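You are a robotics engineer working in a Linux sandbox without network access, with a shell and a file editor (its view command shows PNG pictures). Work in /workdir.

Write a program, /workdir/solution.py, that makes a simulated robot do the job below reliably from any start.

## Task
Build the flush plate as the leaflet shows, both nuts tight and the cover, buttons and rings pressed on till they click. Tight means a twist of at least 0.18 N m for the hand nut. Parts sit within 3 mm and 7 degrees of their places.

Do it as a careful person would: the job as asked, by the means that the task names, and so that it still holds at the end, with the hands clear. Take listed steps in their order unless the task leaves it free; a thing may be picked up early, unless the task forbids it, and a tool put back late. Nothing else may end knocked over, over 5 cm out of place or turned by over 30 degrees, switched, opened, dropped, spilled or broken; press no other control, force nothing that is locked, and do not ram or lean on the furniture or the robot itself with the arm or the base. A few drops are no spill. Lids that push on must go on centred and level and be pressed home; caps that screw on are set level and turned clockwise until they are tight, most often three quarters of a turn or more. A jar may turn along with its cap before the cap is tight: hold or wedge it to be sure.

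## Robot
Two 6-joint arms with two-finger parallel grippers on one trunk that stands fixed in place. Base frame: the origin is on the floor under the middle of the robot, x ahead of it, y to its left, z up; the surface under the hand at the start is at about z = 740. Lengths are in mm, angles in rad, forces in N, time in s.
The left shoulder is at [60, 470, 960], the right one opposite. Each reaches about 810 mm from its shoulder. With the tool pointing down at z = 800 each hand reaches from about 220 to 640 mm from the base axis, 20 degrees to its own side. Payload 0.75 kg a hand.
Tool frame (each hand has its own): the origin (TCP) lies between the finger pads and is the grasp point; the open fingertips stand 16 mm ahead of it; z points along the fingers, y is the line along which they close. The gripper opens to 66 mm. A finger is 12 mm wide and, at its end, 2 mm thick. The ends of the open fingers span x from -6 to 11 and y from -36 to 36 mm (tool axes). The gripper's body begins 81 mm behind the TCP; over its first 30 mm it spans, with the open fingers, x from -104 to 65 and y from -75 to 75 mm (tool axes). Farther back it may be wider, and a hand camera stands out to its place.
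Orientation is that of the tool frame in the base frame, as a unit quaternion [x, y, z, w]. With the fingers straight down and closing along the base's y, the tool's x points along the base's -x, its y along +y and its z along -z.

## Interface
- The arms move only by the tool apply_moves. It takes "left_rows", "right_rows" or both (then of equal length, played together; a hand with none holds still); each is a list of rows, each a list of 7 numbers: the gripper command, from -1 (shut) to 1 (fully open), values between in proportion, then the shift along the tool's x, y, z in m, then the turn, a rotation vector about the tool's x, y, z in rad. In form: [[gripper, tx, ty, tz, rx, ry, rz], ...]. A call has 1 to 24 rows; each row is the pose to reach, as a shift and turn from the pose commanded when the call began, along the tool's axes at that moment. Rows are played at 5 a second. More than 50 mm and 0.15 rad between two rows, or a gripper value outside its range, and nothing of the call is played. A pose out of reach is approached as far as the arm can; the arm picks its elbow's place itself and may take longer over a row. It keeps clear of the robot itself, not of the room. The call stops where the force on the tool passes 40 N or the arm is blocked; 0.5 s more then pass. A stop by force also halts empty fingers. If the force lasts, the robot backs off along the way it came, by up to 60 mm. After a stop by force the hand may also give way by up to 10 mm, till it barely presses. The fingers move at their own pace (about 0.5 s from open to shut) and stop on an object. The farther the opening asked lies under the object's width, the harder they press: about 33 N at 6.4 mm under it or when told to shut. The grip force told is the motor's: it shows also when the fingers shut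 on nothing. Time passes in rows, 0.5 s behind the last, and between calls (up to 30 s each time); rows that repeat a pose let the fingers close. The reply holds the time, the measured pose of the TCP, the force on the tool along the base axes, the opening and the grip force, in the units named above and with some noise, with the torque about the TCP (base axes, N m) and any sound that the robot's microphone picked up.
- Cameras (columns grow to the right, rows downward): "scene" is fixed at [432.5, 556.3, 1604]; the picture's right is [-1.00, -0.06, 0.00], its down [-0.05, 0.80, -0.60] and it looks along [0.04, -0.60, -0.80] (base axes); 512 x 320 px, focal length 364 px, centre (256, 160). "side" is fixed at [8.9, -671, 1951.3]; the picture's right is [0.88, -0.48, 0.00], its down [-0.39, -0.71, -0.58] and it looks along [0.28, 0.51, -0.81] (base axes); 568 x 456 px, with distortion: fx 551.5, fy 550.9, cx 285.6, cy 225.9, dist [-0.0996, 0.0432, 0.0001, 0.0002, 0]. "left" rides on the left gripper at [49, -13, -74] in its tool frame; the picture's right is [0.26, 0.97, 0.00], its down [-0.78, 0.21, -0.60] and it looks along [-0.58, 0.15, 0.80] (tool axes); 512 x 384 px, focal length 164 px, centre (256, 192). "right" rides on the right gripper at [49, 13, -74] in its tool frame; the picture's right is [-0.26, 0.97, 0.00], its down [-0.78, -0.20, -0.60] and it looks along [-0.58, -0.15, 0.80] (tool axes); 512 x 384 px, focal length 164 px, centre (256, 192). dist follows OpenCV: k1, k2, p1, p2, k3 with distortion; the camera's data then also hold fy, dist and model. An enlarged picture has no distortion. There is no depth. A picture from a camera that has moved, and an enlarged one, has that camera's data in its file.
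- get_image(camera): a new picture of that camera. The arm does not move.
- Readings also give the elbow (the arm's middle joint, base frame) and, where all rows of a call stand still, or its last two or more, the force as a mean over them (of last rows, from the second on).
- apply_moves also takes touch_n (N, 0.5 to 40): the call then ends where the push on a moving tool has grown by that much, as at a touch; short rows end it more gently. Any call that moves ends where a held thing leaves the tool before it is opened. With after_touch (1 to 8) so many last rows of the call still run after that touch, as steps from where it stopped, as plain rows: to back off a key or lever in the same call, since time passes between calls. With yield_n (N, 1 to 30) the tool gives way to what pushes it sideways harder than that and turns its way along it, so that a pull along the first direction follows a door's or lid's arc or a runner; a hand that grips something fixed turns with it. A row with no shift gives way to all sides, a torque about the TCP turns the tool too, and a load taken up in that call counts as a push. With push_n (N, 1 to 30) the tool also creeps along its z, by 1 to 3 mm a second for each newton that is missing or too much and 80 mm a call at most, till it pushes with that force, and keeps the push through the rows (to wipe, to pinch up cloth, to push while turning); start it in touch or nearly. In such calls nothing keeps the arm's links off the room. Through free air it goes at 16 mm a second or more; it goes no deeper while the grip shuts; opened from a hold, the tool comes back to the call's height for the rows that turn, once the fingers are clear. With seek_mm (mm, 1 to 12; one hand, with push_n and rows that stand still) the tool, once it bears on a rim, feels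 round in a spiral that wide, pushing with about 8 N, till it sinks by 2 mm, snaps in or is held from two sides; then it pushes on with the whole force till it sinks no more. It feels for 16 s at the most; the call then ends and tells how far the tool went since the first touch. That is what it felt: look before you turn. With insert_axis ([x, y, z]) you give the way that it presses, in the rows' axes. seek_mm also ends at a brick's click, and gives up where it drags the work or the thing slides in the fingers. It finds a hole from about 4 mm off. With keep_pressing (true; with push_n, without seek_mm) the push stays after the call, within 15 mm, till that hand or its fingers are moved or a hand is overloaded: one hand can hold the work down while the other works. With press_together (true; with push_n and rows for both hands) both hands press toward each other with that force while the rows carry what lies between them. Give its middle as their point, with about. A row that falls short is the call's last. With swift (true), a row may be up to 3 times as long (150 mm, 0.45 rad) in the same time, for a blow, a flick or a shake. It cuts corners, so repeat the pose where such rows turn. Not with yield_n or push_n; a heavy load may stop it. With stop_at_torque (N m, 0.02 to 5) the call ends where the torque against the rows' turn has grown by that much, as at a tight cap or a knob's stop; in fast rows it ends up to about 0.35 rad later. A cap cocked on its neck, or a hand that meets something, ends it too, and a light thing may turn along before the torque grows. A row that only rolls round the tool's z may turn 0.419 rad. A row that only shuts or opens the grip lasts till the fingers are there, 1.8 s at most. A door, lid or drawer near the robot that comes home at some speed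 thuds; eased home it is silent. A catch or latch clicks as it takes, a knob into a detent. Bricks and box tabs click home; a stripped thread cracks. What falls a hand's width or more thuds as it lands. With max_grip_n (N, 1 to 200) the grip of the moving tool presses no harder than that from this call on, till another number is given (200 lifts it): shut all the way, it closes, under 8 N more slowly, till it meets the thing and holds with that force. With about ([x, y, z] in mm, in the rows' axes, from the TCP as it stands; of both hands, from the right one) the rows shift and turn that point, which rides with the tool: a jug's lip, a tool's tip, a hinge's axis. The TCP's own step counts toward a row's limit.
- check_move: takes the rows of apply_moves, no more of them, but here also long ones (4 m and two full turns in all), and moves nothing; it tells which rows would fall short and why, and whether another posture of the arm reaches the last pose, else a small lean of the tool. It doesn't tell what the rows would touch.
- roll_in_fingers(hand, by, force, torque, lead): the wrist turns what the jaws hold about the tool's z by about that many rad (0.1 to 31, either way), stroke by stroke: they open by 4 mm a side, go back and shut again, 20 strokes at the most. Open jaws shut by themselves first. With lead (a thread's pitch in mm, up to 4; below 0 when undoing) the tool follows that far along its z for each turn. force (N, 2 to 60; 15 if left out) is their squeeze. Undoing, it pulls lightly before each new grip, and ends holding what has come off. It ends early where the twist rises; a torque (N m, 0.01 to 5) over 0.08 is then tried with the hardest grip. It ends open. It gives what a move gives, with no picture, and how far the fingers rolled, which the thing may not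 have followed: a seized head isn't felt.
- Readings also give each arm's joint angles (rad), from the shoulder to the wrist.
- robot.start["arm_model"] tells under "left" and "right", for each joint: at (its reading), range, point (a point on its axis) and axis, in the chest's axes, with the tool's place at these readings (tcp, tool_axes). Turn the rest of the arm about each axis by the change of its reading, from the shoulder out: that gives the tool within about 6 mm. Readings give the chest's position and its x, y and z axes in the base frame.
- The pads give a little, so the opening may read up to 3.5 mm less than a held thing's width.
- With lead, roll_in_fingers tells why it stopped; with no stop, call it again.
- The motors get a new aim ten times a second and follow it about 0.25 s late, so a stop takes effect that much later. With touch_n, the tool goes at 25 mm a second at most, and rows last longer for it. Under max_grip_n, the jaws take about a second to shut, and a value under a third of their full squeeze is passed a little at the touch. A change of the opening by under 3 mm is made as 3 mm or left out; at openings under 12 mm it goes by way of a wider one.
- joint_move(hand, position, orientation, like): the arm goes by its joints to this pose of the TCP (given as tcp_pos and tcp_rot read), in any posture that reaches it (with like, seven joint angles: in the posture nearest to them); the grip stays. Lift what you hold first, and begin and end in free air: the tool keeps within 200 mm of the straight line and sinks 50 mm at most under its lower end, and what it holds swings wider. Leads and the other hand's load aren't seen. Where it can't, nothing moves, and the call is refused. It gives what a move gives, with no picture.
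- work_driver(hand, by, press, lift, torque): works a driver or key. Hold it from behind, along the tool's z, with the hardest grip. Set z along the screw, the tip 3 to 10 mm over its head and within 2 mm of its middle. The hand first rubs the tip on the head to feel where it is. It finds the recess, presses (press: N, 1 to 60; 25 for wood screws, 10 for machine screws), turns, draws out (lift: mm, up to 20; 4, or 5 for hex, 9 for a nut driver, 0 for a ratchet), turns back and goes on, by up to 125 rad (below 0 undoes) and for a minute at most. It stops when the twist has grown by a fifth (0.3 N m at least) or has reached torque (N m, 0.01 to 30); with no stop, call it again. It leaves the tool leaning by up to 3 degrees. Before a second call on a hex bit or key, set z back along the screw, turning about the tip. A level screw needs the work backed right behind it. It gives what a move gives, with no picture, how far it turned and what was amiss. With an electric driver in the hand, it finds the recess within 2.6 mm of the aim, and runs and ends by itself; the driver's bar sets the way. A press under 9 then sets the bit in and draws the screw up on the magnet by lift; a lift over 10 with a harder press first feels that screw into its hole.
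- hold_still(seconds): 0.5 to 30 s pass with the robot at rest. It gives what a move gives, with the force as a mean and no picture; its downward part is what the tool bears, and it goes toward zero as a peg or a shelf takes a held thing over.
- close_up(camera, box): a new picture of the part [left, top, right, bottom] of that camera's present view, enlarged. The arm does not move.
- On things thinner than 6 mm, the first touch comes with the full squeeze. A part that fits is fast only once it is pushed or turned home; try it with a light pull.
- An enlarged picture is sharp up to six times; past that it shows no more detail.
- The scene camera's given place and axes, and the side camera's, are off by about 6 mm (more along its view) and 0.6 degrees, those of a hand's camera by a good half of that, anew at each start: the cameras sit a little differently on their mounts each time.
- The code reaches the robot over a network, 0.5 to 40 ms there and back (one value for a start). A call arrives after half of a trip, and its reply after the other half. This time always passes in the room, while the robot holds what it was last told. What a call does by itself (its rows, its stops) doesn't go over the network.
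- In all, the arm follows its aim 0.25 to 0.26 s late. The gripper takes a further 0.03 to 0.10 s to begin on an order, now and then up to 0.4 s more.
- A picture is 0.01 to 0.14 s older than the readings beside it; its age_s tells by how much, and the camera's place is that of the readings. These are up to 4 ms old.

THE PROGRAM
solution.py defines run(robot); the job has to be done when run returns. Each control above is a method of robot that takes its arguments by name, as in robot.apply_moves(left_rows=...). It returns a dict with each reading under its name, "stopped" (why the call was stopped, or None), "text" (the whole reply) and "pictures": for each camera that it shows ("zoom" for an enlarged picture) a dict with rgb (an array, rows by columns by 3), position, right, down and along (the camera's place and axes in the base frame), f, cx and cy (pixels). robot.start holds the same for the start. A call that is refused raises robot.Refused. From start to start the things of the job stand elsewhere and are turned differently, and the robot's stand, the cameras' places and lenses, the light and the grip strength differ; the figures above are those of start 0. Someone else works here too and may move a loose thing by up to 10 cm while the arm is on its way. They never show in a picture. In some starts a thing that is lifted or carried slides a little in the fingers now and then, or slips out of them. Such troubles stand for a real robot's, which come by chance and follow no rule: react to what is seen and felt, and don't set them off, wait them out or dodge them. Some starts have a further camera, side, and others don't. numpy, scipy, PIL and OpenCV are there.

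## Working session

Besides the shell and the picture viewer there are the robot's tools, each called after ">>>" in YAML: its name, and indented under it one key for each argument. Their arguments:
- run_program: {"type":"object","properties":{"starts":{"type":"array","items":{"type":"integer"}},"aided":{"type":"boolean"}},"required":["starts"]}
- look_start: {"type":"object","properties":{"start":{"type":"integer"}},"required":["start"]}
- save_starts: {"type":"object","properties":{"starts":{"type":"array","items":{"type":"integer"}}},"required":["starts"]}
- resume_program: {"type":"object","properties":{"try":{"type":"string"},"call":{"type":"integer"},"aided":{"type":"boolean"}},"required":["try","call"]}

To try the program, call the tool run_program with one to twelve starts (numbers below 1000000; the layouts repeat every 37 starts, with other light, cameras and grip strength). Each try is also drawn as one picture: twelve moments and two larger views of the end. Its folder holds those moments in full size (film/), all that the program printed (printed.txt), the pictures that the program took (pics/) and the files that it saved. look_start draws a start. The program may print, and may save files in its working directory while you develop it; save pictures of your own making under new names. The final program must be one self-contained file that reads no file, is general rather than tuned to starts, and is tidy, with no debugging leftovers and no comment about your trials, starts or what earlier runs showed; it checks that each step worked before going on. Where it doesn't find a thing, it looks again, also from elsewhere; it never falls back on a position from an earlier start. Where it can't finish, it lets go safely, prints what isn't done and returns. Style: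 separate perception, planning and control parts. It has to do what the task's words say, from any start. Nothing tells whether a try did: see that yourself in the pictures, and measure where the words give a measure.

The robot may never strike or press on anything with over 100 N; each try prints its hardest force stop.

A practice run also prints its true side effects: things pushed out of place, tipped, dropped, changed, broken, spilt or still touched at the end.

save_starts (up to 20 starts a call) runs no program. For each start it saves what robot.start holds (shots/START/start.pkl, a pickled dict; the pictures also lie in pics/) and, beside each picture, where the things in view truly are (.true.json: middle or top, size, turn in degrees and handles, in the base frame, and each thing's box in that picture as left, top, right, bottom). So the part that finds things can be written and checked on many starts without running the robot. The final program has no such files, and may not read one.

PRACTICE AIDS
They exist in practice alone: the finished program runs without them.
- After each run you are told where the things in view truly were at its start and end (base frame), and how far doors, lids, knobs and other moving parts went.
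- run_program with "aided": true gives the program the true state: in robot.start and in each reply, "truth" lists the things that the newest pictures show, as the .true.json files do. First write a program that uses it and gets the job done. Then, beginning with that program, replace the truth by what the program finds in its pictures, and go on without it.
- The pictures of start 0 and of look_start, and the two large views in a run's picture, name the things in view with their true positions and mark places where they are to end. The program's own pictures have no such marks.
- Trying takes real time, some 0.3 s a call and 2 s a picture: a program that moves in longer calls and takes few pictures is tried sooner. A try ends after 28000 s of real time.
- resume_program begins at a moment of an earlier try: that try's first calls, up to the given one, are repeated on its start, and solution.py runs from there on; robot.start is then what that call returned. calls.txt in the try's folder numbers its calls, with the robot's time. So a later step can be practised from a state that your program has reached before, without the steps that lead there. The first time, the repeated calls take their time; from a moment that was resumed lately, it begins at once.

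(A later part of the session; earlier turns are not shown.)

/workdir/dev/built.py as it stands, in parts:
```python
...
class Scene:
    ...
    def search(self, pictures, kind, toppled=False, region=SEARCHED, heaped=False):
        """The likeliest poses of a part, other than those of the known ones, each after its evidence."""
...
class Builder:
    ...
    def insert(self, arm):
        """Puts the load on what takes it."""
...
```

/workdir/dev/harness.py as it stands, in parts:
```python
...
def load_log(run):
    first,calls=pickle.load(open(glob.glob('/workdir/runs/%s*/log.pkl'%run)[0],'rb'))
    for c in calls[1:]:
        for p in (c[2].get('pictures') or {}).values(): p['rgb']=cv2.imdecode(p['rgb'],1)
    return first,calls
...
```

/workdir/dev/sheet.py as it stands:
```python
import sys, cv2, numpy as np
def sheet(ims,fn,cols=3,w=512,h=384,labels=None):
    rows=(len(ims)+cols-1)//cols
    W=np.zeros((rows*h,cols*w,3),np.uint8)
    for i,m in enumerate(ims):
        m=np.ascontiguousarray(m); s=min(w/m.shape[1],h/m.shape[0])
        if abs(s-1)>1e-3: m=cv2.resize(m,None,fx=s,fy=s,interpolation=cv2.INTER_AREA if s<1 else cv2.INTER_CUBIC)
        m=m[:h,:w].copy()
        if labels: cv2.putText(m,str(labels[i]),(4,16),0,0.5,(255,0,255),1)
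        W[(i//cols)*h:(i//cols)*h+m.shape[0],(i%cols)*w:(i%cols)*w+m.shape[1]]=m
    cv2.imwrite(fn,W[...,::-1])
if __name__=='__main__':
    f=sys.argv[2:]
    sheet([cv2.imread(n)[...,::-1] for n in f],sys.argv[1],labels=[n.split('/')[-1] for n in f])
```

>>> run_program:
  starts: [7,19,12,20,4,23,15,1]
  aided: true

```text
start 7: the program ran to its end; ended at 1146 s after 816 calls; force stops 0; side effects: none; picture: runs/038_start7/film.png
truly, at the start (base frame, mm): cross brace middle [707.0, 205.0, 764.0], turned -90.0 degrees; red push rod middle [431.0, 13.0, 766.0], turned 33.0 degrees; return spring middle [481.0, 182.0, 756.0], turned 104.0 degrees; blue push rod middle [463.0, 278.0, 766.0], turned -68.0 degrees; return spring middle [422.0, 195.0, 756.0], turned -107.0 degrees; hand nut middle [430.0, 133.0, 757.0], turned 51.0 degrees; large flush button middle [454.0, -138.0, 761.0], turned 3.0 degrees; hand nut middle [624.0, 257.0, 757.0], turned 177.0 degrees; small flush button middle [472.0, -258.0, 761.0], turned -90.0 degrees; cover plate middle [596.0, -269.0, 767.0], turned -90.0 degrees; large trim ring middle [617.0, 130.0, 754.0], turned -90.0 degrees; small trim ring middle [472.0, -331.0, 754.0], turned -90.0 degrees; back plate middle [572.0, -35.0, 769.0], turned -90.0 degrees; flush plate board middle [602.0, -45.0, 749.0], turned -90.0 degrees
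truly, at the end (base frame, mm): cross brace middle [571.0, -34.0, 762.0], turned -90.0 degrees; red push rod middle [570.0, 7.0, 774.0], turned 52.0 degrees; return spring middle [570.0, 8.0, 774.0], turned 41.0 degrees; blue push rod middle [571.0, -76.0, 774.0], turned -94.0 degrees; return spring middle [570.0, -77.0, 774.0], turned -149.0 degrees; hand nut middle [613.0, -35.0, 775.0], turned -12.0 degrees; large flush button middle [570.0, 7.0, 793.0], turned 37.0 degrees; hand nut middle [529.0, -35.0, 775.0], turned 111.0 degrees; small flush button middle [571.0, -76.0, 793.0], turned -99.0 degrees; cover plate middle [571.0, -35.0, 777.0], turned -90.0 degrees; large trim ring middle [571.0, 7.0, 796.0], turned -104.0 degrees; small trim ring middle [571.0, -77.0, 796.0], turned -87.0 degrees; guest soap middle [485.0, -430.0, 751.0], turned -90.0 degrees; green guest tray left front ear middle [472.0, -558.0, 741.0], turned to -0.0 degrees (shut 90.0, open 0.0); lip balm tin middle [568.0, -430.0, 750.0], turned -90.0 degrees; green guest tray left inner wall middle [548.0, -512.0, 741.0], turned to -0.0 degrees (shut 90.0, open 0.0)
truly, parts that move: green guest tray left inner wall turns from 90 (shut) to 0 (open) degrees: -0 at the start, -0 to -0 on the way, -0 at the end; green guest tray left front ear turns from 90 (shut) to 0 (open) degrees: -0 at the start, -0 to -0 on the way, -0 at the end
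The flush plate is built.;  calls 816 MB 389

start 19: the program ran to its end; ended at 954 s after 696 calls; force stops 0; side effects: none; picture: runs/038_start19/film.png
truly, at the start (base frame, mm): cross brace middle [557.0, 305.0, 764.0], turned -90.0 degrees; red push rod middle [269.0, 204.0, 766.0], turned -86.0 degrees; return spring middle [280.0, 356.0, 756.0], turned 51.0 degrees; blue push rod middle [365.0, 380.0, 766.0], turned -176.0 degrees; return spring middle [315.0, 204.0, 756.0], turned -29.0 degrees; hand nut middle [288.0, 124.0, 757.0], turned 151.0 degrees; large flush button middle [285.0, -83.0, 761.0], turned 7.0 degrees; hand nut middle [269.0, 250.0, 757.0], turned -46.0 degrees; small flush button middle [322.0, -158.0, 761.0], turned -90.0 degrees; cover plate middle [427.0, -174.0, 767.0], turned 88.0 degrees; large trim ring middle [445.0, 263.0, 754.0], turned -132.0 degrees; small trim ring middle [287.0, -233.0, 754.0], turned 129.0 degrees; flush plate leaflet middle [584.0, -5.0, 897.0], turned -90.0 degrees; back plate middle [422.0, 65.0, 769.0], turned -90.0 degrees; flush plate board middle [452.0, 55.0, 749.0], turned -90.0 degrees; guest soap middle [335.0, -330.0, 751.0], turned -90.0 degrees
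truly, at the end (base frame, mm): cross brace middle [424.0, 65.0, 762.0], turned -90.0 degrees; return spring middle [422.0, 108.0, 774.0], turned 33.0 degrees; blue push rod middle [423.0, 23.0, 774.0], turned 132.0 degrees; hand nut middle [381.0, 65.0, 775.0], turned 135.0 degrees; large flush button middle [423.0, 107.0, 793.0], turned 26.0 degrees; small flush button middle [423.0, 23.0, 793.0], turned -75.0 degrees; cover plate middle [423.0, 65.0, 777.0], turned -90.0 degrees; large trim ring middle [423.0, 107.0, 796.0], turned -145.0 degrees; small trim ring middle [423.0, 23.0, 796.0], turned 114.0 degrees; guest soap middle [335.0, -330.0, 751.0], turned -90.0 degrees; green guest tray left front ear middle [322.0, -458.0, 741.0], turned to -0.0 degrees (shut 90.0, open 0.0); green guest tray left inner wall middle [398.0, -412.0, 741.0], turned to -0.0 degrees (shut 90.0, open 0.0); green guest tray left wall top middle [398.0, -435.0, 741.0], turned to -0.0 degrees (shut 90.0, open 0.0); lip balm tin middle [418.0, -330.0, 750.0], turned -90.0 degrees; green guest tray left outer wall middle [398.0, -458.0, 741.0], turned to 0.0 degrees (shut 90.0, open 0.0); hand lotion middle [505.0, -330.0, 776.0], turned -90.0 degrees
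truly, parts that move: green guest tray left inner wall turns from 90 (shut) to 0 (open) degrees: -0 at the start, -0 to -0 on the way, -0 at the end; green guest tray left front ear turns from 90 (shut) to 0 (open) degrees: -0 at the start, -0 to -0 on the way, -0 at the end; green guest tray left wall top turns from 90 (shut) to 0 (open) degrees: -0 at the start, -0 to -0 on the way, -0 at the end; green guest tray left outer wall turns from 90 (shut) to 0 (open) degrees: 0 at the start, 0 to 0 on the way, 0 at the end
The flush plate is built.;  calls 696 MB 292

start 12: the program ran to its end; ended at 970 s after 696 calls; force stops 0; side effects: none; picture: runs/038_start12/film.png
truly, at the start (base frame, mm): cross brace middle [657.0, 355.0, 764.0], turned -90.0 degrees; red push rod middle [375.0, 374.0, 766.0], turned 55.0 degrees; return spring middle [428.0, 229.0, 756.0], turned 99.0 degrees; blue push rod middle [421.0, 145.0, 766.0], turned -177.0 degrees; return spring middle [374.0, 138.0, 756.0], turned -131.0 degrees; hand nut middle [519.0, 415.0, 757.0], turned 12.0 degrees; large flush button middle [381.0, -142.0, 761.0], turned -115.0 degrees; hand nut middle [563.0, 353.0, 757.0], turned 118.0 degrees; small flush button middle [368.0, 220.0, 761.0], turned -63.0 degrees; cover plate middle [546.0, -119.0, 767.0], turned -90.0 degrees; large trim ring middle [444.0, 299.0, 754.0], turned 177.0 degrees; small trim ring middle [410.0, -212.0, 754.0], turned -80.0 degrees; back plate middle [522.0, 115.0, 769.0], turned -90.0 degrees; flush plate board middle [552.0, 105.0, 749.0], turned -90.0 degrees; guest soap middle [435.0, -280.0, 751.0], turned -90.0 degrees; flush plate leaflet middle [684.0, 45.0, 897.0], turned -90.0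 degrees
truly, at the end (base frame, mm): cross brace middle [523.0, 114.0, 762.0], turned -90.0 degrees; red push rod middle [523.0, 156.0, 774.0], turned 47.0 degrees; return spring middle [523.0, 72.0, 774.0], turned 100.0 degrees; blue push rod middle [523.0, 72.0, 774.0], turned -172.0 degrees; return spring middle [523.0, 157.0, 774.0], turned -108.0 degrees; hand nut middle [481.0, 114.0, 775.0], turned -74.0 degrees; large flush button middle [523.0, 156.0, 793.0], turned -83.0 degrees; hand nut middle [565.0, 114.0, 775.0], turned 70.0 degrees; small flush button middle [523.0, 72.0, 793.0], turned -60.0 degrees; cover plate middle [523.0, 114.0, 777.0], turned -90.0 degrees; large trim ring middle [523.0, 156.0, 796.0], turned 151.0 degrees; small trim ring middle [523.0, 72.0, 796.0], turned 25.0 degrees; green guest tray left front ear middle [422.0, -408.0, 741.0], turned to -0.0 degrees (shut 90.0, open 0.0); guest soap middle [435.0, -280.0, 751.0], turned -90.0 degrees; green guest tray front wall middle [421.0, -535.0, 741.0], turned to -0.0 degrees (shut 90.0, open 0.0); green guest tray left wall top middle [498.0, -385.0, 741.0], turned to -0.0 degrees (shut 90.0, open 0.0)
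truly, parts that move: green guest tray left inner wall turns from 90 (shut) to 0 (open) degrees: -0 at the start, -0 to -0 on the way, -0 at the end; green guest tray left front ear turns from 90 (shut) to 0 (open) degrees: -0 at the start, -0 to -0 on the way, -0 at the end; green guest tray front wall turns from 90 (shut) to 0 (open) degrees: -0 at the start, -0 to -0 on the way, -0 at the end; green guest tray left wall top turns from 90 (shut) to 0 (open) degrees: -0 at the start, -0 to -0 on the way, -0 at the end; green guest tray left outer wall turns from 90 (shut) to 0 (open) degrees: 0 at the start, 0 to 0 on the way, 0 at the end
The flush plate is built.;  calls 696 MB 288

start 20: the program ran to its end; ended at 1057 s after 754 calls; force stops 0; side effects: none; picture: runs/038_start20/film.png
truly, at the start (base frame, mm): cross brace middle [657.0, 155.0, 764.0], turned -90.0 degrees; red push rod middle [377.0, 34.0, 766.0], turned -62.0 degrees; return spring middle [533.0, 159.0, 756.0], turned 134.0 degrees; blue push rod middle [389.0, -4.0, 766.0], turned -26.0 degrees; return spring middle [512.0, 114.0, 756.0], turned 40.0 degrees; hand nut middle [375.0, -105.0, 757.0], turned -156.0 degrees; large flush button middle [373.0, -196.0, 761.0], turned 152.0 degrees; hand nut middle [486.0, 166.0, 757.0], turned -2.0 degrees; small flush button middle [371.0, -483.0, 752.0], turned -80.0 degrees; cover plate middle [546.0, -319.0, 767.0], turned -90.0 degrees; large trim ring middle [567.0, 80.0, 754.0], turned -90.0 degrees; small trim ring middle [383.0, -368.0, 754.0], turned 13.0 degrees; back plate middle [522.0, -85.0, 769.0], turned -90.0 degrees; guest soap middle [435.0, -480.0, 751.0], turned -90.0 degrees; flush plate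 leaflet middle [683.0, -155.0, 897.0], turned -90.0 degrees; flush plate board middle [552.0, -95.0, 749.0], turned -90.0 degrees
truly, at the end (base frame, mm): cross brace middle [521.0, -86.0, 762.0], turned 90.0 degrees; red push rod middle [520.0, -44.0, 774.0], turned -67.0 degrees; return spring middle [520.0, -128.0, 774.0], turned 121.0 degrees; blue push rod middle [520.0, -128.0, 774.0], turned -33.0 degrees; return spring middle [519.0, -44.0, 774.0], turned 60.0 degrees; hand nut middle [562.0, -86.0, 775.0], turned 170.0 degrees; large flush button middle [520.0, -44.0, 793.0], turned 159.0 degrees; hand nut middle [478.0, -86.0, 775.0], turned 11.0 degrees; small flush button middle [520.0, -128.0, 793.0], turned -29.0 degrees; cover plate middle [520.0, -86.0, 777.0], turned -90.0 degrees; large trim ring middle [520.0, -44.0, 796.0], turned -89.0 degrees; small trim ring middle [520.0, -128.0, 796.0], turned 48.0 degrees; guest soap middle [435.0, -480.0, 751.0], turned -90.0 degrees; lip balm tin middle [518.0, -480.0, 750.0], turned -90.0 degrees; green guest tray left front ear middle [422.0, -608.0, 741.0], turned to -0.0 degrees (shut 90.0, open 0.0); green guest tray left inner wall middle [498.0, -562.0, 741.0], turned to -0.0 degrees (shut 90.0, open 0.0)
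truly, parts that move: green guest tray left inner wall turns from 90 (shut) to 0 (open) degrees: -0 at the start, -0 to -0 on the way, -0 at the end; green guest tray left front ear turns from 90 (shut) to 0 (open) degrees: -0 at the start, -0 to -0 on the way, -0 at the end
The flush plate is built.;  calls 754 MB 372

start 4: the program ran to its end; ended at 1004 s after 729 calls; force stops 0; side effects: none; picture: runs/038_start4/film.png
truly, at the start (base frame, mm): cross brace middle [657.0, 305.0, 764.0], turned -90.0 degrees; red push rod middle [373.0, -18.0, 766.0], turned 80.0 degrees; return spring middle [365.0, 255.0, 756.0], turned -89.0 degrees; blue push rod middle [370.0, 131.0, 766.0], turned -127.0 degrees; return spring middle [488.0, 251.0, 756.0], turned 142.0 degrees; hand nut middle [410.0, 155.0, 757.0], turned 141.0 degrees; large flush button middle [408.0, 60.0, 761.0], turned 150.0 degrees; hand nut middle [368.0, 304.0, 757.0], turned -179.0 degrees; small flush button middle [421.0, -17.0, 761.0], turned -96.0 degrees; cover plate middle [546.0, -169.0, 767.0], turned -90.0 degrees; large trim ring middle [550.0, 258.0, 754.0], turned -70.0 degrees; small trim ring middle [383.0, -231.0, 754.0], turned -139.0 degrees; back plate middle [522.0, 65.0, 769.0], turned -90.0 degrees; flush plate board middle [552.0, 55.0, 749.0], turned -90.0 degrees; flush plate leaflet middle [684.0, -5.0, 897.0], turned -90.0 degrees; guest soap middle [435.0, -330.0, 751.0], turned -90.0 degrees
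truly, at the end (base frame, mm): cross brace middle [525.0, 62.0, 762.0], turned -90.0 degrees; red push rod middle [525.0, 104.0, 774.0], turned 105.0 degrees; return spring middle [493.0, 135.0, 764.0], turned -129.0 degrees; blue push rod middle [525.0, 20.0, 774.0], turned -139.0 degrees; return spring middle [525.0, 21.0, 774.0], turned 175.0 degrees; hand nut middle [567.0, 62.0, 775.0], turned 122.0 degrees; large flush button middle [525.0, 104.0, 793.0], turned 170.0 degrees; hand nut middle [483.0, 62.0, 775.0], turned 135.0 degrees; small flush button middle [525.0, 20.0, 793.0], turned -92.0 degrees; cover plate middle [525.0, 62.0, 777.0], turned -90.0 degrees; large trim ring middle [525.0, 104.0, 796.0], turned -81.0 degrees; small trim ring middle [525.0, 20.0, 796.0], turned -64.0 degrees; guest soap middle [435.0, -330.0, 751.0], turned -90.0 degrees; green guest tray left front ear middle [422.0, -458.0, 741.0], turned to -0.0 degrees (shut 90.0, open 0.0); green guest tray left inner wall middle [498.0, -412.0, 741.0], turned to -0.0 degrees (shut 90.0, open 0.0); green guest tray left wall top middle [498.0, -435.0, 741.0], turned to -0.0 degrees (shut 90.0, open 0.0)
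truly, parts that move: green guest tray left inner wall turns from 90 (shut) to 0 (open) degrees: -0 at the start, -0 to -0 on the way, -0 at the end; green guest tray left front ear turns from 90 (shut) to 0 (open) degrees: -0 at the start, -0 to -0 on the way, -0 at the end; green guest tray left wall top turns from 90 (shut) to 0 (open) degrees: -0 at the start, -0 to -0 on the way, -0 at the end
The flush plate is built.;  calls 729 MB 291

start 23: the program ran to its end; ended at 1190 s after 840 calls; force stops 0; side effects: none; picture: runs/038_start23/film.png
truly, at the start (base frame, mm): cross brace middle [557.0, 255.0, 764.0], turned -90.0 degrees; red push rod middle [298.0, 95.0, 766.0], turned 174.0 degrees; return spring middle [333.0, 192.0, 756.0], turned -13.0 degrees; blue push rod middle [280.0, -24.0, 766.0], turned 3.0 degrees; return spring middle [263.0, 80.0, 756.0], turned 121.0 degrees; hand nut middle [300.0, 236.0, 757.0], turned -100.0 degrees; large flush button middle [336.0, -166.0, 761.0], turned 20.0 degrees; hand nut middle [284.0, 344.0, 753.0], turned -153.0 degrees; small flush button middle [316.0, -72.0, 761.0], turned -64.0 degrees; cover plate middle [446.0, -219.0, 767.0], turned -90.0 degrees; large trim ring middle [449.0, 194.0, 754.0], turned 83.0 degrees; small trim ring middle [331.0, -273.0, 754.0], turned 26.0 degrees; back plate middle [422.0, 15.0, 769.0], turned -90.0 degrees; flush plate board middle [452.0, 5.0, 749.0], turned -90.0 degrees; flush plate leaflet middle [584.0, -55.0, 897.0], turned -90.0 degrees; guest soap middle [335.0, -380.0, 751.0], turned -90.0 degrees
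truly, at the end (base frame, mm): cross brace middle [424.0, 14.0, 762.0], turned -90.0 degrees; red push rod middle [424.0, 55.0, 774.0], turned -163.0 degrees; return spring middle [423.0, -29.0, 774.0], turned -20.0 degrees; blue push rod middle [424.0, -29.0, 774.0], turned -3.0 degrees; return spring middle [424.0, 55.0, 774.0], turned 140.0 degrees; hand nut middle [466.0, 13.0, 775.0], turned -146.0 degrees; large flush button middle [424.0, 55.0, 793.0], turned 20.0 degrees; hand nut middle [382.0, 13.0, 775.0], turned 169.0 degrees; small flush button middle [424.0, -29.0, 793.0], turned -63.0 degrees; cover plate middle [424.0, 13.0, 777.0], turned -90.0 degrees; large trim ring middle [424.0, 55.0, 796.0], turned 88.0 degrees; small trim ring middle [424.0, -29.0, 796.0], turned 57.0 degrees; guest soap middle [335.0, -380.0, 751.0], turned -90.0 degrees; lip balm tin middle [418.0, -380.0, 750.0], turned -90.0 degrees; green guest tray left front ear middle [322.0, -508.0, 741.0], turned to -0.0 degrees (shut 90.0, open 0.0); green guest tray left inner wall middle [398.0, -462.0, 741.0], turned to -0.0 degrees (shut 90.0, open 0.0)
truly, parts that move: green guest tray left inner wall turns from 90 (shut) to 0 (open) degrees: -0 at the start, -0 to -0 on the way, -0 at the end; green guest tray left front ear turns from 90 (shut) to 0 (open) degrees: -0 at the start, -0 to -0 on the way, -0 at the end
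The flush plate is built.;  calls 840 MB 324

start 15: the program ran to its end; ended at 1455 s after 1046 calls; force stops 0; side effects: none; picture: runs/038_start15/film.png
truly, at the start (base frame, mm): cross brace middle [607.0, 255.0, 764.0], turned -90.0 degrees; red push rod middle [314.0, -101.0, 766.0], turned 90.0 degrees; return spring middle [514.0, 289.0, 756.0], turned 113.0 degrees; blue push rod middle [490.0, 323.0, 766.0], turned -109.0 degrees; return spring middle [462.0, 200.0, 756.0], turned -165.0 degrees; hand nut middle [363.0, 201.0, 757.0], turned 115.0 degrees; large flush button middle [358.0, 54.0, 761.0], turned -163.0 degrees; hand nut middle [364.0, 284.0, 758.0], turned 153.0 degrees; small flush button middle [323.0, -199.0, 761.0], turned 138.0 degrees; cover plate middle [496.0, -219.0, 767.0], turned -90.0 degrees; large trim ring middle [517.0, 180.0, 754.0], turned -90.0 degrees; small trim ring middle [374.0, -123.0, 754.0], turned -162.0 degrees; back plate middle [472.0, 15.0, 769.0], turned -90.0 degrees; flush plate leaflet middle [634.0, -55.0, 897.0], turned -90.0 degrees; flush plate board middle [502.0, 5.0, 749.0], turned -90.0 degrees; guest soap middle [385.0, -380.0, 751.0], turned -90.0 degrees
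truly, at the end (base frame, mm): cross brace middle [476.0, 14.0, 762.0], turned -90.0 degrees; red push rod middle [477.0, 54.0, 774.0], turned 105.0 degrees; return spring middle [475.0, -28.0, 774.0], turned 86.0 degrees; blue push rod middle [476.0, -28.0, 774.0], turned -141.0 degrees; return spring middle [468.0, 65.0, 777.0], turned -136.0 degrees; hand nut middle [518.0, 13.0, 775.0], turned 80.0 degrees; large flush button middle [479.0, 52.0, 795.0], turned -145.0 degrees; hand nut middle [434.0, 13.0, 775.0], turned 106.0 degrees; small flush button middle [326.0, -201.0, 761.0], turned 138.0 degrees; cover plate middle [476.0, 13.0, 777.0], turned -90.0 degrees; large trim ring middle [520.0, 178.0, 754.0], turned -90.0 degrees; small trim ring middle [377.0, -125.0, 754.0], turned -162.0 degrees; guest soap middle [385.0, -380.0, 751.0], turned -90.0 degrees; green guest tray left front ear middle [372.0, -508.0, 741.0], turned to -0.0 degrees (shut 90.0, open 0.0); lip balm tin middle [468.0, -380.0, 750.0], turned -90.0 degrees; green guest tray left inner wall middle [448.0, -462.0, 741.0], turned to -0.0 degrees (shut 90.0, open 0.0)
truly, parts that move: green guest tray left inner wall turns from 90 (shut) to 0 (open) degrees: -0 at the start, -0 to -0 on the way, -0 at the end; green guest tray left front ear turns from 90 (shut) to 0 (open) degrees: -0 at the start, -0 to -0 on the way, -0 at the end
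Not done: the large flush button could not be fitted. Still to fit: large flush button, sm;  calls 1046 MB 355

start 1: the program ran to its end; ended at 956 s after 680 calls; force stops 0; side effects: none; picture: runs/038_start1/film.png
truly, at the start (base frame, mm): cross brace middle [607.0, 305.0, 764.0], turned -90.0 degrees; red push rod middle [397.0, 347.0, 766.0], turned -174.0 degrees; return spring middle [402.0, 204.0, 756.0], turned -54.0 degrees; blue push rod middle [328.0, 66.0, 766.0], turned 12.0 degrees; return spring middle [316.0, 132.0, 756.0], turned -144.0 degrees; hand nut middle [322.0, 313.0, 757.0], turned 12.0 degrees; large flush button middle [328.0, -33.0, 761.0], turned -28.0 degrees; hand nut middle [321.0, 227.0, 757.0], turned -119.0 degrees; small flush button middle [374.0, 114.0, 761.0], turned -88.0 degrees; cover plate middle [496.0, -169.0, 767.0], turned -90.0 degrees; large trim ring middle [448.0, 331.0, 754.0], turned 88.0 degrees; small trim ring middle [344.0, -174.0, 754.0], turned 57.0 degrees; guest soap middle [385.0, -330.0, 751.0], turned -90.0 degrees; lip balm tin middle [468.0, -330.0, 750.0], turned -90.0 degrees; flush plate leaflet middle [634.0, -5.0, 897.0], turned -90.0 degrees; hand lotion middle [555.0, -330.0, 776.0], turned -90.0 degrees
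truly, at the end (base frame, mm): cross brace middle [472.0, 66.0, 762.0], turned -90.0 degrees; red push rod middle [471.0, 107.0, 774.0], turned 163.0 degrees; return spring middle [471.0, 107.0, 774.0], turned -42.0 degrees; blue push rod middle [472.0, 23.0, 774.0], turned 23.0 degrees; return spring middle [471.0, 24.0, 774.0], turned -116.0 degrees; hand nut middle [430.0, 66.0, 775.0], turned -29.0 degrees; large flush button middle [471.0, 107.0, 793.0], turned -9.0 degrees; hand nut middle [514.0, 65.0, 775.0], turned -154.0 degrees; small flush button middle [472.0, 23.0, 793.0], turned -97.0 degrees; cover plate middle [472.0, 66.0, 777.0], turned -90.0 degrees; large trim ring middle [472.0, 107.0, 796.0], turned 93.0 degrees; small trim ring middle [472.0, 24.0, 796.0], turned 27.0 degrees; guest soap middle [385.0, -330.0, 751.0], turned -90.0 degrees; green guest tray left front ear middle [372.0, -458.0, 741.0], turned to -0.0 degrees (shut 90.0, open 0.0); green guest tray left inner wall middle [448.0, -412.0, 741.0], turned to -0.0 degrees (shut 90.0, open 0.0); green guest tray left wall top middle [448.0, -435.0, 741.0], turned to -0.0 degrees (shut 90.0, open 0.0)
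truly, parts that move: green guest tray left inner wall turns from 90 (shut) to 0 (open) degrees: -0 at the start, -0 to -0 on the way, -0 at the end; green guest tray left front ear turns from 90 (shut) to 0 (open) degrees: -0 at the start, -0 to -0 on the way, -0 at the end; green guest tray left wall top turns from 90 (shut) to 0 (open) degrees: -0 at the start, -0 to -0 on the way, -0 at the end
The flush plate is built.;  calls 680 MB 291
```

```bash
cd /workdir; tail -150 /tmp/mem.txt | sort -k2 -n | tail -1; python dev/summ.py 038
```

```text
03:39:54 2401
038_start1 built takes 12 maxcost 2.3 rubs 6 nuts [] cpu ['78']
038_start12 built takes 12 maxcost 6.4 rubs 1 nuts ['33deg z18. n22 0.68/-0.35 0.27/-0.18', '44deg z18. n14 0.14/-0.19 0.27/-0.1'] cpu ['79']
038_start15 FAILED takes 9 maxcost 1.3 rubs 7 nuts ['33deg z18. n31 0.54/-0.26 0.68/-0.09 0.27/-0.13', '33deg z18. n13 3.11/-0.07 0.54/-0.1'] cpu ['64']
      Trying again: no hand can take the large flush button as it seems to lie.
      Trying again: no hand can take the large flush button as it seems to lie.
      Trying again: no hand can take the large flush button as it seems to lie.
      Trying again: no hand can take the large flush button as it seems to lie.
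      Trying again: no hand can take the large flush button as it seems to lie.
      Trying again: no hand can take the large flush button as it seems to lie.
      Trying again: no hand can take the large flush button as it seems to lie.
      Trying again: no hand can take the large flush button as it seems to lie.
      Trying again: no hand can take the large flush button as it seems to lie.
      Not done: the large flush button could not be fitted. Still to fit: large flush button, small flush button, large trim ring, small
038_start19 built takes 12 maxcost 2.5 rubs 4 nuts ['30deg z18. n22 0.41/-0.31 0.00/-0.25', '34deg z18. n14 0.54/-0.1 0.54/-0.14'] cpu ['79']
038_start20 built takes 14 maxcost 5.1 rubs 4 nuts ['33deg z18. n25 1.22/-0.29 0.14/-0.12', '31deg z18. n13 2.70/-0.29 0.14/-0.24'] cpu ['87']
038_start23 built takes 14 maxcost 1.0 rubs 8 nuts ['32deg z18. n25 1.08/-0.29 0.00/-0.37', '35deg z18. n14 2.97/-0.21 2.03/-0.13 0.41/-0.27'] cpu ['167']
      Trying again: the near hand nut is not where it was expected.
      Trying again: the place for the near hand nut is out of reach as it is held.
      Trying again: the large trim ring did not click home.
038_start4 built takes 12 maxcost 3.1 rubs 6 nuts ['36deg z18. n30 1.08/-0.28 0.68/-0.08 0.68/-0.16 0.68/-0.15 0.68/-0.05 0.68/-0.12 0.27/-0.24', '32deg z18. n14 0.00/-0.19 0.14/-0.19'] cpu ['81']
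038_start7 built takes 15 maxcost 5.7 rubs 4 nuts ['35deg z18. n37 0.41/-0.22 0.41/-0.09', '35deg z18. n22 0.27/-0.34 0.41/-0.23'] cpu ['87']
```

```bash
cd /workdir && for s in 4 15; do awk '/FIT spring on the red/{f=1} /FIT cover/{f=0} f' runs/038_start$s/o.txt | cut -c1-165; echo; done
```

```text
[403] FIT spring on the red rod cpu 58 03:46:31 clock None
[403] TAKE spring on the red rod left tilt 10 w 18 cost 0.1 from [-156.91  190.24   -0.19] to [ 0. 42. 20.]
[406]   part spring on the red rod [-0.18  0.36 -0.56 -0.1  -0.05 -0.  ] share 0.68 n 214 [-157.09  190.59   -0.75]
     truth spring on the red rod [-154.  187.    7.] yaw -89.0 tilt 0 [ 0. 14.]
[410]     up 3 h 7.3 [-0.66 -0.77  0.   -8.65 -7.17 -0.39]
[415]     low 5 h 0.2 [-1.2   0.69  0.   -5.66  0.81  2.89] Fz 4.1
[419]   held [ -2.43   0.24   2.93  -1.51 -68.38   0.33] share 0.70 n 205 at [-151.83  185.62   28.15] axis [-85.72  47.44] gap 17.6
[422]   held [-0.01  0.03  0.17 -5.58  3.66  0.59] share 0.73 n 208 at [-1.6  44.76 71.31] axis [ 2.62 -5.5 ] gap 17.6
[424]     up 1 h 4.9 [ 1.37 -0.61  0.   -6.52 -6.91 -0.19]
      locate left [-0.62  0.83 -1.35  1.83  3.14 -0.76] share 0.61 n 1808
[427]   held [ -0.22  -0.05   0.16  -1.93 -14.85   0.33] share 0.73 n 206 at [ 0.35 42.16 46.51] axis [-9.76  5.73] gap 17.6
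[432]     up 5 h 1.8 [-0.19  0.98  0.    2.    2.74 -0.27]
[434]     low 2 h 19.0 [ 0.46 -0.03  0.    6.24  3.92  0.27] Fz 5.6
        rub 1.5 h -2.3 Fz 2.1
[436]     low 1 h 16.7 [ 1.34  0.08  0.    3.3  -2.28 -9.56] Fz 6.2
        rub 2.2 h -5.9 Fz 1.4
[439]     low 2 h 10.9 [-1.26  1.13  0.    0.03 -2.66 -1.49] Fz 7.4
        rub 3.0 h -11.5 Fz -1.9
[440]     low 0 h -0.6 [  6.23  -3.71   0.   -15.96 -20.53 -24.04] Fz -1.9
[445]   part spring on the red rod [-2.87  1.16 -5.02 -8.59 -9.69  0.  ] share 0.52 n 82 [-2.8  43.1  12.99]
     truth spring on the red rod [-28.  70.  15.] yaw -129.0 tilt 180 [ 8. 22.]
[445] FIT spring on the blue rod cpu 61 03:47:03 clock None
[445] TAKE spring on the blue rod left tilt 25 w 18 cost 0.8 from [-34.02 186.01  -0.05] to [  0. -42.  20.]
[448]   part spring on the blue rod [-0.28  0.47  0.01 -0.21 -0.   -0.  ] share 0.64 n 210 [-34.3  186.47  -0.04]
     truth spring on the blue rod [-31. 183.   7.] yaw 142.0 tilt 0 [ 0. 14.]
[451]     up 2 h 5.8 [  1.25   0.12   0.     1.96 -10.02   2.72]
[455]     low 4 h -0.0 [-1.07  0.69  0.    6.71 -5.09 -0.31] Fz 4.0
[459]   held [ -2.66   0.12   1.26  -3.73 -70.32   1.62] share 0.63 n 191 at [-28.04 184.58  32.32] axis [-59.44  67.65] gap 17.6
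[462]   held [-0.74  0.06  0.38  2.26  1.51 -0.94] share 0.68 n 191 at [ -1.96 -40.01  69.08] axis [12.46 -6.92] gap 17.6
[464]     up 1 h 6.5 [  1.3   -0.95   0.   -11.28  -9.91   1.13]
      locate left [-0.19  0.08 -0.59  0.73  0.48 -0.  ] share 0.69 n 2065
[467]   held [  0.82  -0.15  -0.65   3.81 -52.5   -0.89] share 0.68 n 193 at [ -0.35 -41.14  48.55] axis [-33.76  33.19] gap 17.6
[472]     up 5 h 4.4 [-0.35  0.98  0.   13.06 10.64  0.14]
[475]     low 3 h 23.1 [-0.19  0.15  0.    7.41  6.14  0.74] Fz 7.3
        rub 1.5 h -11.5 Fz -0.7
[481]     low 5 h 0.3 [ 0.48 -0.06  0.   -7.41 -5.74  3.82] Fz 4.0
[486]   part spring on the blue rod [  0.71   0.27  -0.21 -26.58 -81.24  -0.  ] share 0.75 n 159 [  1.28 -41.91  17.81]
     truth spring on the blue rod [  3. -44.  25.] yaw 175.0 tilt 0 [18. 32.]

[403] FIT spring on the red rod cpu 54 03:46:20 clock None
[403] TAKE spring on the red rod left tilt 15 w 18 cost 0.2 from [ -9.61 184.92  -0.32] to [ 0. 42. 20.]
[406]   part spring on the red rod [ 0.16  0.12 -0.4   0.29 -0.12  0.  ] share 0.79 n 212 [ -9.45 185.05  -0.72]
     truth spring on the red rod [ -7. 183.   7.] yaw -165.0 tilt 0 [ 0. 14.]
[411]     up 4 h 5.4 [-1.17 -0.43  0.   -2.12 -7.24 -3.38]
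[414]     low 3 h 0.1 [  1.84  -0.49   0.   -10.4  -18.78  -4.56] Fz 4.4
[418]   held [ -1.04   0.04   1.99  -3.33 -83.55   0.59] share 0.76 n 198 at [ -8.31 183.2   28.05] axis [-86.32  50.59] gap 17.5
[421]   held [-0.21  0.02  0.43  2.46 -3.2  -0.43] share 0.68 n 197 at [-2.64 44.02 69.39] axis [7.52 0.66] gap 17.5
[424]     up 2 h 5.4 [-0.22 -0.36  0.   -6.44 -6.47 -5.06]
      locate left [ 0.05 -0.25  0.18 -0.52  1.14  1.16] share 0.69 n 1766
[427]   held [-0.25  0.12  0.21 -0.47 -9.11 -0.06] share 0.68 n 200 at [ 2.36 42.27 46.98] axis [-8.76  4.57] gap 17.5
[429]     up 2 h 4.3 [-0.43  0.3   0.    0.62  3.95 -6.29]
[431]     low 2 h 20.3 [1.2  0.69 0.   0.03 5.27 7.78] Fz 5.4
        rub 1.5 h -2.4 Fz 2.3
[433]     low 1 h 17.4 [ 2.33 -0.27  0.   -3.29 -5.84 -4.5 ] Fz 6.1
        rub 2.2 h -4.2 Fz 1.2
[436]     low 2 h 12.3 [ 0.58  1.99  0.    0.95 -1.87 -2.03] Fz 8.2
        rub 3.0 h -5.1 Fz 0.4
[439]     low 2 h 7.5 [ 0.73  1.06  0.   -1.79 -5.85  0.32] Fz 8.0
[444]   part spring on the red rod [ -2.76   1.97  -2.39  42.33 -19.54   0.  ] share 0.49 n 100 [-2.62 44.27 15.62]
     truth spring on the red rod [-5. 52. 27.] yaw -130.0 tilt 90 [14. 39.]
[444] FIT spring on the blue rod cpu 57 03:46:50 clock None
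[444] TAKE spring on the blue rod left tilt 25 w 18 cost 0.8 from [ 42.87 274.54  -0.28] to [  0. -42.  20.]
[447]   part spring on the blue rod [-0.74  0.32 -0.05 -0.16 -0.16 -0.  ] share 0.70 n 209 [ 42.13 274.86  -0.33]
     truth spring on the blue rod [ 45. 272.   7.] yaw 114.0 tilt 0 [ 0. 14.]
[451]     up 3 h 2.5 [-0.67  0.75  0.    8.45 -4.64  0.3 ]
[454]     low 3 h -0.4 [  1.13  -0.97   0.     4.95 -10.1    1.41] Fz 8.8
[458]   held [  0.47  -0.19  -2.23  -1.76 -60.56   0.79] share 0.85 n 197 at [ 38.11 278.95  29.52] axis [-59.4   25.96] gap 17.8
[461]   held [ 0.1  -0.02 -0.17 -0.78  0.6   0.29] share 0.77 n 197 at [ -0.18 -37.62  71.81] axis [ 5.55 -7.09] gap 17.8
[463]     up 1 h 7.2 [ 0.6  -0.65  0.   -6.75 -5.38  7.53]
      locate left [-0.24  0.59 -0.22  0.95  1.61  0.53] share 0.55 n 1859
[466]   held [-0.25  0.03  0.38  0.82  2.21 -0.31] share 0.79 n 197 at [  1.49 -42.25  47.18] axis [ 1.53 -0.4 ] gap 17.8
[471]     up 5 h -2.3 [-0.18  0.05  0.   -5.3  -4.4  -1.08]
[474]     low 3 h 0.7 [  1.09  -0.     0.   -12.28  -8.61   4.62] Fz 7.1
[479]   part spring on the blue rod [  -0.47    0.44    0.56  -66.89 -101.36   -0.  ] share 0.84 n 161 [  0.24 -42.03  18.62]
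     truth spring on the blue rod [  2. -43.  25.] yaw 86.0 tilt 0 [18. 32.]
```

```bash
cd /workdir && python - <<'E'
import sys; sys.path.insert(0,'dev')
from harness import *
ims=[]
for run,ns in (('038_start4',(406,419,426,445,486)),('038_start15',(406,418,444,479))):
    first,calls=load_log(run)
    for n in ns:
        for k in range(n,n-3,-1):
            p=(calls[k][2].get('pictures') or {}).get('zoom')
            if p is not None: ims.append(p['rgb']); break
sheet(ims,'/tmp/a.jpg',cols=3,w=512,h=384)
E
```

```text
(no output)
```

View /tmp/a.jpg

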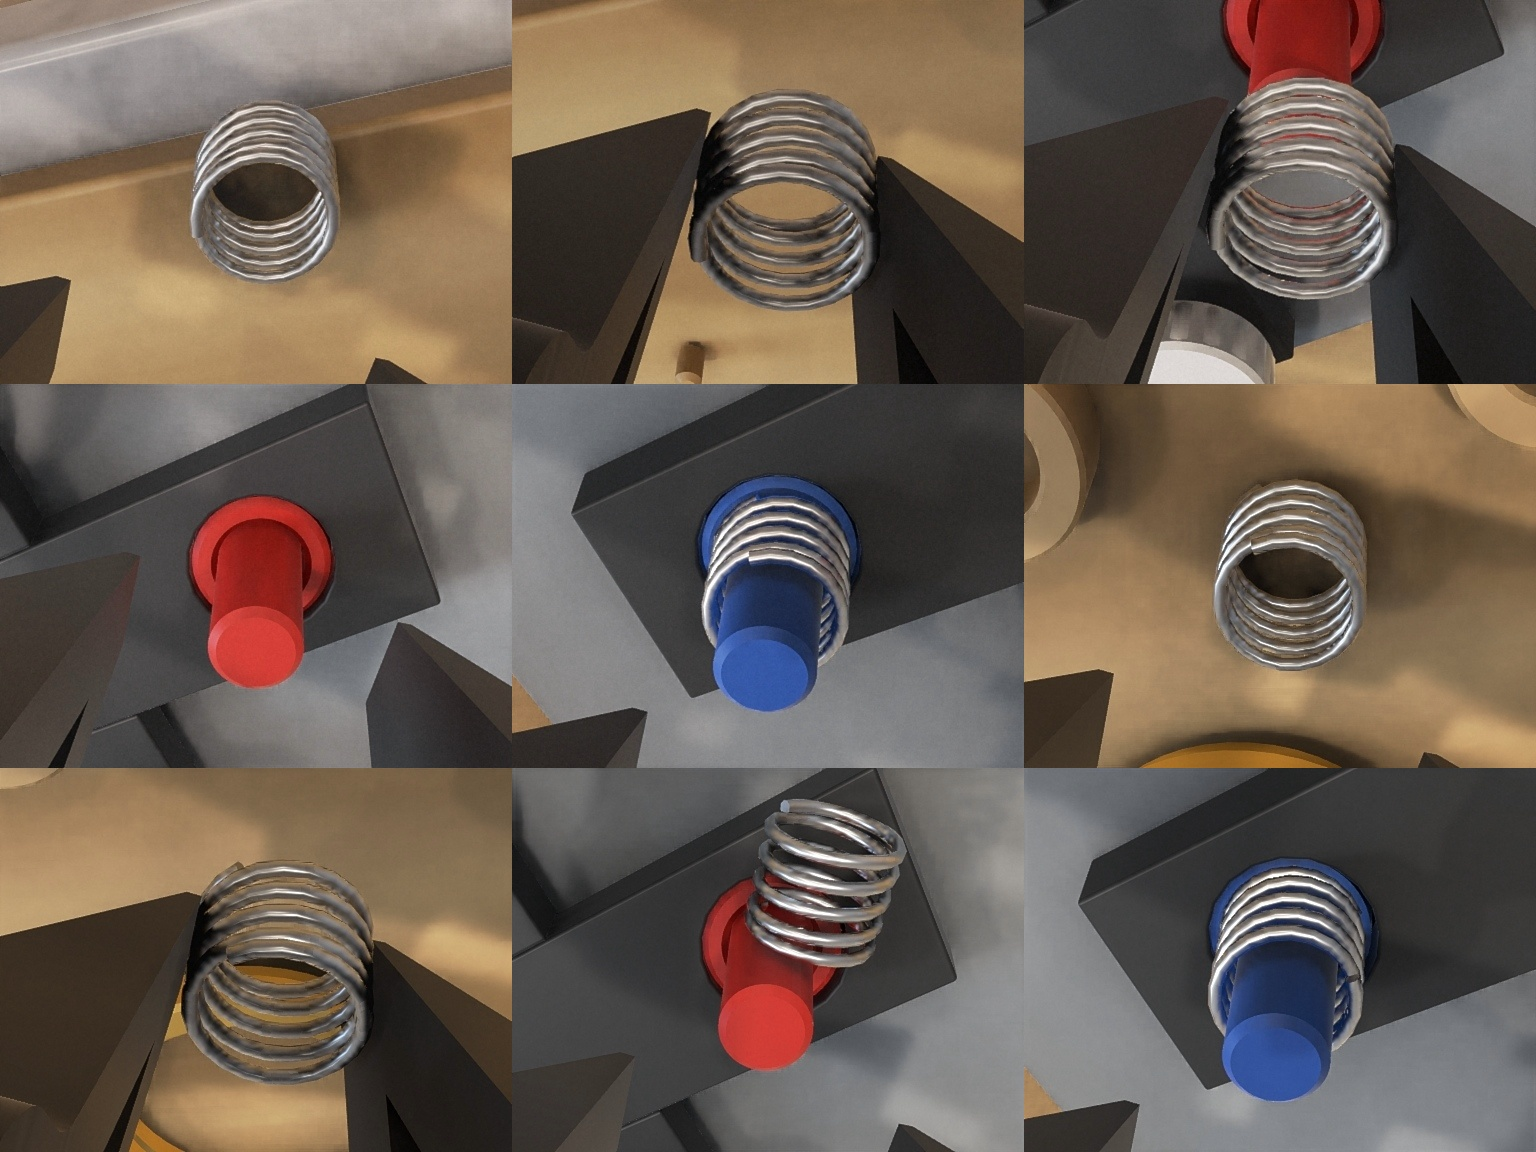

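```bash
cd /workdir && cat > dev/shares.py <<'E'
import glob,re,collections,sys,numpy as np
S=collections.defaultdict(list); big=[]
for f in sorted(sum([glob.glob('/workdir/runs/%s*/o.txt'%r) for r in sys.argv[1:]],[])):
    phase=None;cur=None;nh=0
    for l in open(f):
        if 'TAKE' in l: phase='lying'; nh=0; cur=re.search(r'TAKE (.*) (left|right) tilt',l)[1]
        if 'TIGHTEN' in l: phase='turn'
        if 'PRESS' in l: phase='pressed'
        m=re.match(r'\[(\d+)\]\s+(part|held) (.*?)\[(.*?)\] share (\S+) n (\d+)',l)
        if m:
            k=' '.join(w for w in cur.split() if w in 'brace nut spring cover button ring'.split()) or 'rod'
            st=np.array(m[4].split(),float)
            if m[2]=='held':
                S[k,'held'].append(float(m[5])); phase='put'; nh+=1
                if nh>1 and (np.abs(st[:3]).max()>1 or np.abs(st[3:]).max()>25): big.append((f.split('/')[-2],m[1],cur,st,m[5]))
            else: S[k,phase].append(float(m[5]))
for k in sorted(S): v=np.sort(S[k]); print(k,len(v),v[:5],'median',np.median(v))
for b in big: print(*b)
E
python dev/shares.py 035 036 037 038
```

```text
('brace', 'held') 56 [0.64 0.68 0.68 0.69 0.69] median 0.83
('brace', 'lying') 20 [0.55 0.59 0.61 0.62 0.65] median 0.71
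('brace', 'put') 20 [0.59 0.62 0.64 0.66 0.68] median 0.73
('button', 'held') 81 [0.64 0.64 0.66 0.67 0.68] median 0.79
('button', 'lying') 27 [0.62 0.73 0.73 0.75 0.76] median 0.82
('button', 'pressed') 26 [0.74 0.75 0.76 0.77 0.77] median 0.84
('button', 'put') 27 [0.39 0.73 0.73 0.74 0.74] median 0.81
('cover', 'held') 46 [0.55 0.57 0.57 0.59 0.6 ] median 0.79
('cover', 'lying') 15 [0.7  0.71 0.75 0.77 0.79] median 0.83
('cover', 'pressed') 24 [0.78 0.81 0.82 0.86 0.87] median 0.92
('cover', 'put') 15 [0.69 0.75 0.75 0.76 0.76] median 0.83
('nut', 'held') 98 [0.64 0.69 0.69 0.71 0.71] median 0.8
('nut', 'lying') 36 [0.08 0.09 0.1  0.64 0.67] median 0.785
('nut', 'put') 33 [0.6  0.72 0.73 0.74 0.74] median 0.8
('nut', 'turn') 421 [0.67 0.67 0.67 0.68 0.68] median 0.8
('ring', 'held') 79 [0.69 0.7  0.71 0.71 0.72] median 0.84
('ring', 'lying') 27 [0.67 0.77 0.78 0.8  0.8 ] median 0.84
('ring', 'pressed') 27 [0.58 0.59 0.67 0.7  0.77] median 0.83
('ring', 'put') 26 [0.59 0.62 0.64 0.71 0.78] median 0.84
('rod', 'held') 102 [0.81 0.82 0.82 0.82 0.85] median 0.93
('rod', 'lying') 35 [0.81 0.83 0.84 0.84 0.85] median 0.9
('rod', 'put') 35 [0.8  0.8  0.82 0.82 0.84] median 0.89
('spring', 'held') 101 [0.57 0.63 0.65 0.66 0.66] median 0.73
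('spring', 'lying') 35 [0.54 0.55 0.55 0.59 0.6 ] median 0.69
('spring', 'put') 35 [0.49 0.52 0.55 0.56 0.57] median 0.78
035_start0 445 spring on the blue rod [  1.05  -0.05   0.21  -4.06 -12.54   2.56] 0.82
035_start0 477 cover plate [  1.2   -0.13   5.09  15.29  20.84 -23.31] 0.72
036_start19 448 spring on the blue rod [-1.060e+00  1.000e-02  6.000e-01 -7.060e+00 -3.212e+01  8.600e-01] 0.69
036_start5 405 spring on the red rod [ 2.02 -0.32 -3.58 -2.34 36.68  0.31] 0.78
037_start13 447 blue push rod [ 0.79 -0.03  1.2   6.29 -2.26 -2.99] 0.94
037_start13 481 spring on the red rod [  0.66  -0.06   0.63   0.84 -26.62  -0.15] 0.72
037_start14 551 spring on the blue rod [ 0.16  0.12  0.24  8.24 40.17 -8.72] 0.74
037_start16 542 spring on the blue rod [ 4.7000e-01  4.0000e-02 -7.7000e-01  3.0000e+00 -2.2933e+02  1.4000e-01] 0.67
037_start16 547 spring on the blue rod [ 6.8e-01  1.0e-01 -2.0e-02  8.0e-02  3.2e+01  5.0e-02] 0.57
038_start1 464 cover plate [1.21 0.03 1.99 9.17 5.63 0.75] 0.80
038_start1 555 small flush button [  0.39  -0.09   1.98 -11.25   0.78   2.87] 0.86
038_start12 438 spring on the blue rod [  0.56  -0.07  -1.67   6.13 -65.83  -1.81] 0.79
038_start19 427 spring on the blue rod [ -1.37   0.05   0.77  -2.66 -24.73   0.4 ] 0.73
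038_start20 470 spring on the blue rod [ 2.3000e-01  7.0000e-02  7.4000e-01 -7.6600e+00 -1.0371e+02 -3.7000e-01] 0.69
038_start23 547 spring on the blue rod [ -0.25   0.04  -0.19  -4.2  -29.88   0.65] 0.66
038_start4 467 spring on the blue rod [  0.82  -0.15  -0.65   3.81 -52.5   -0.89] 0.68
```

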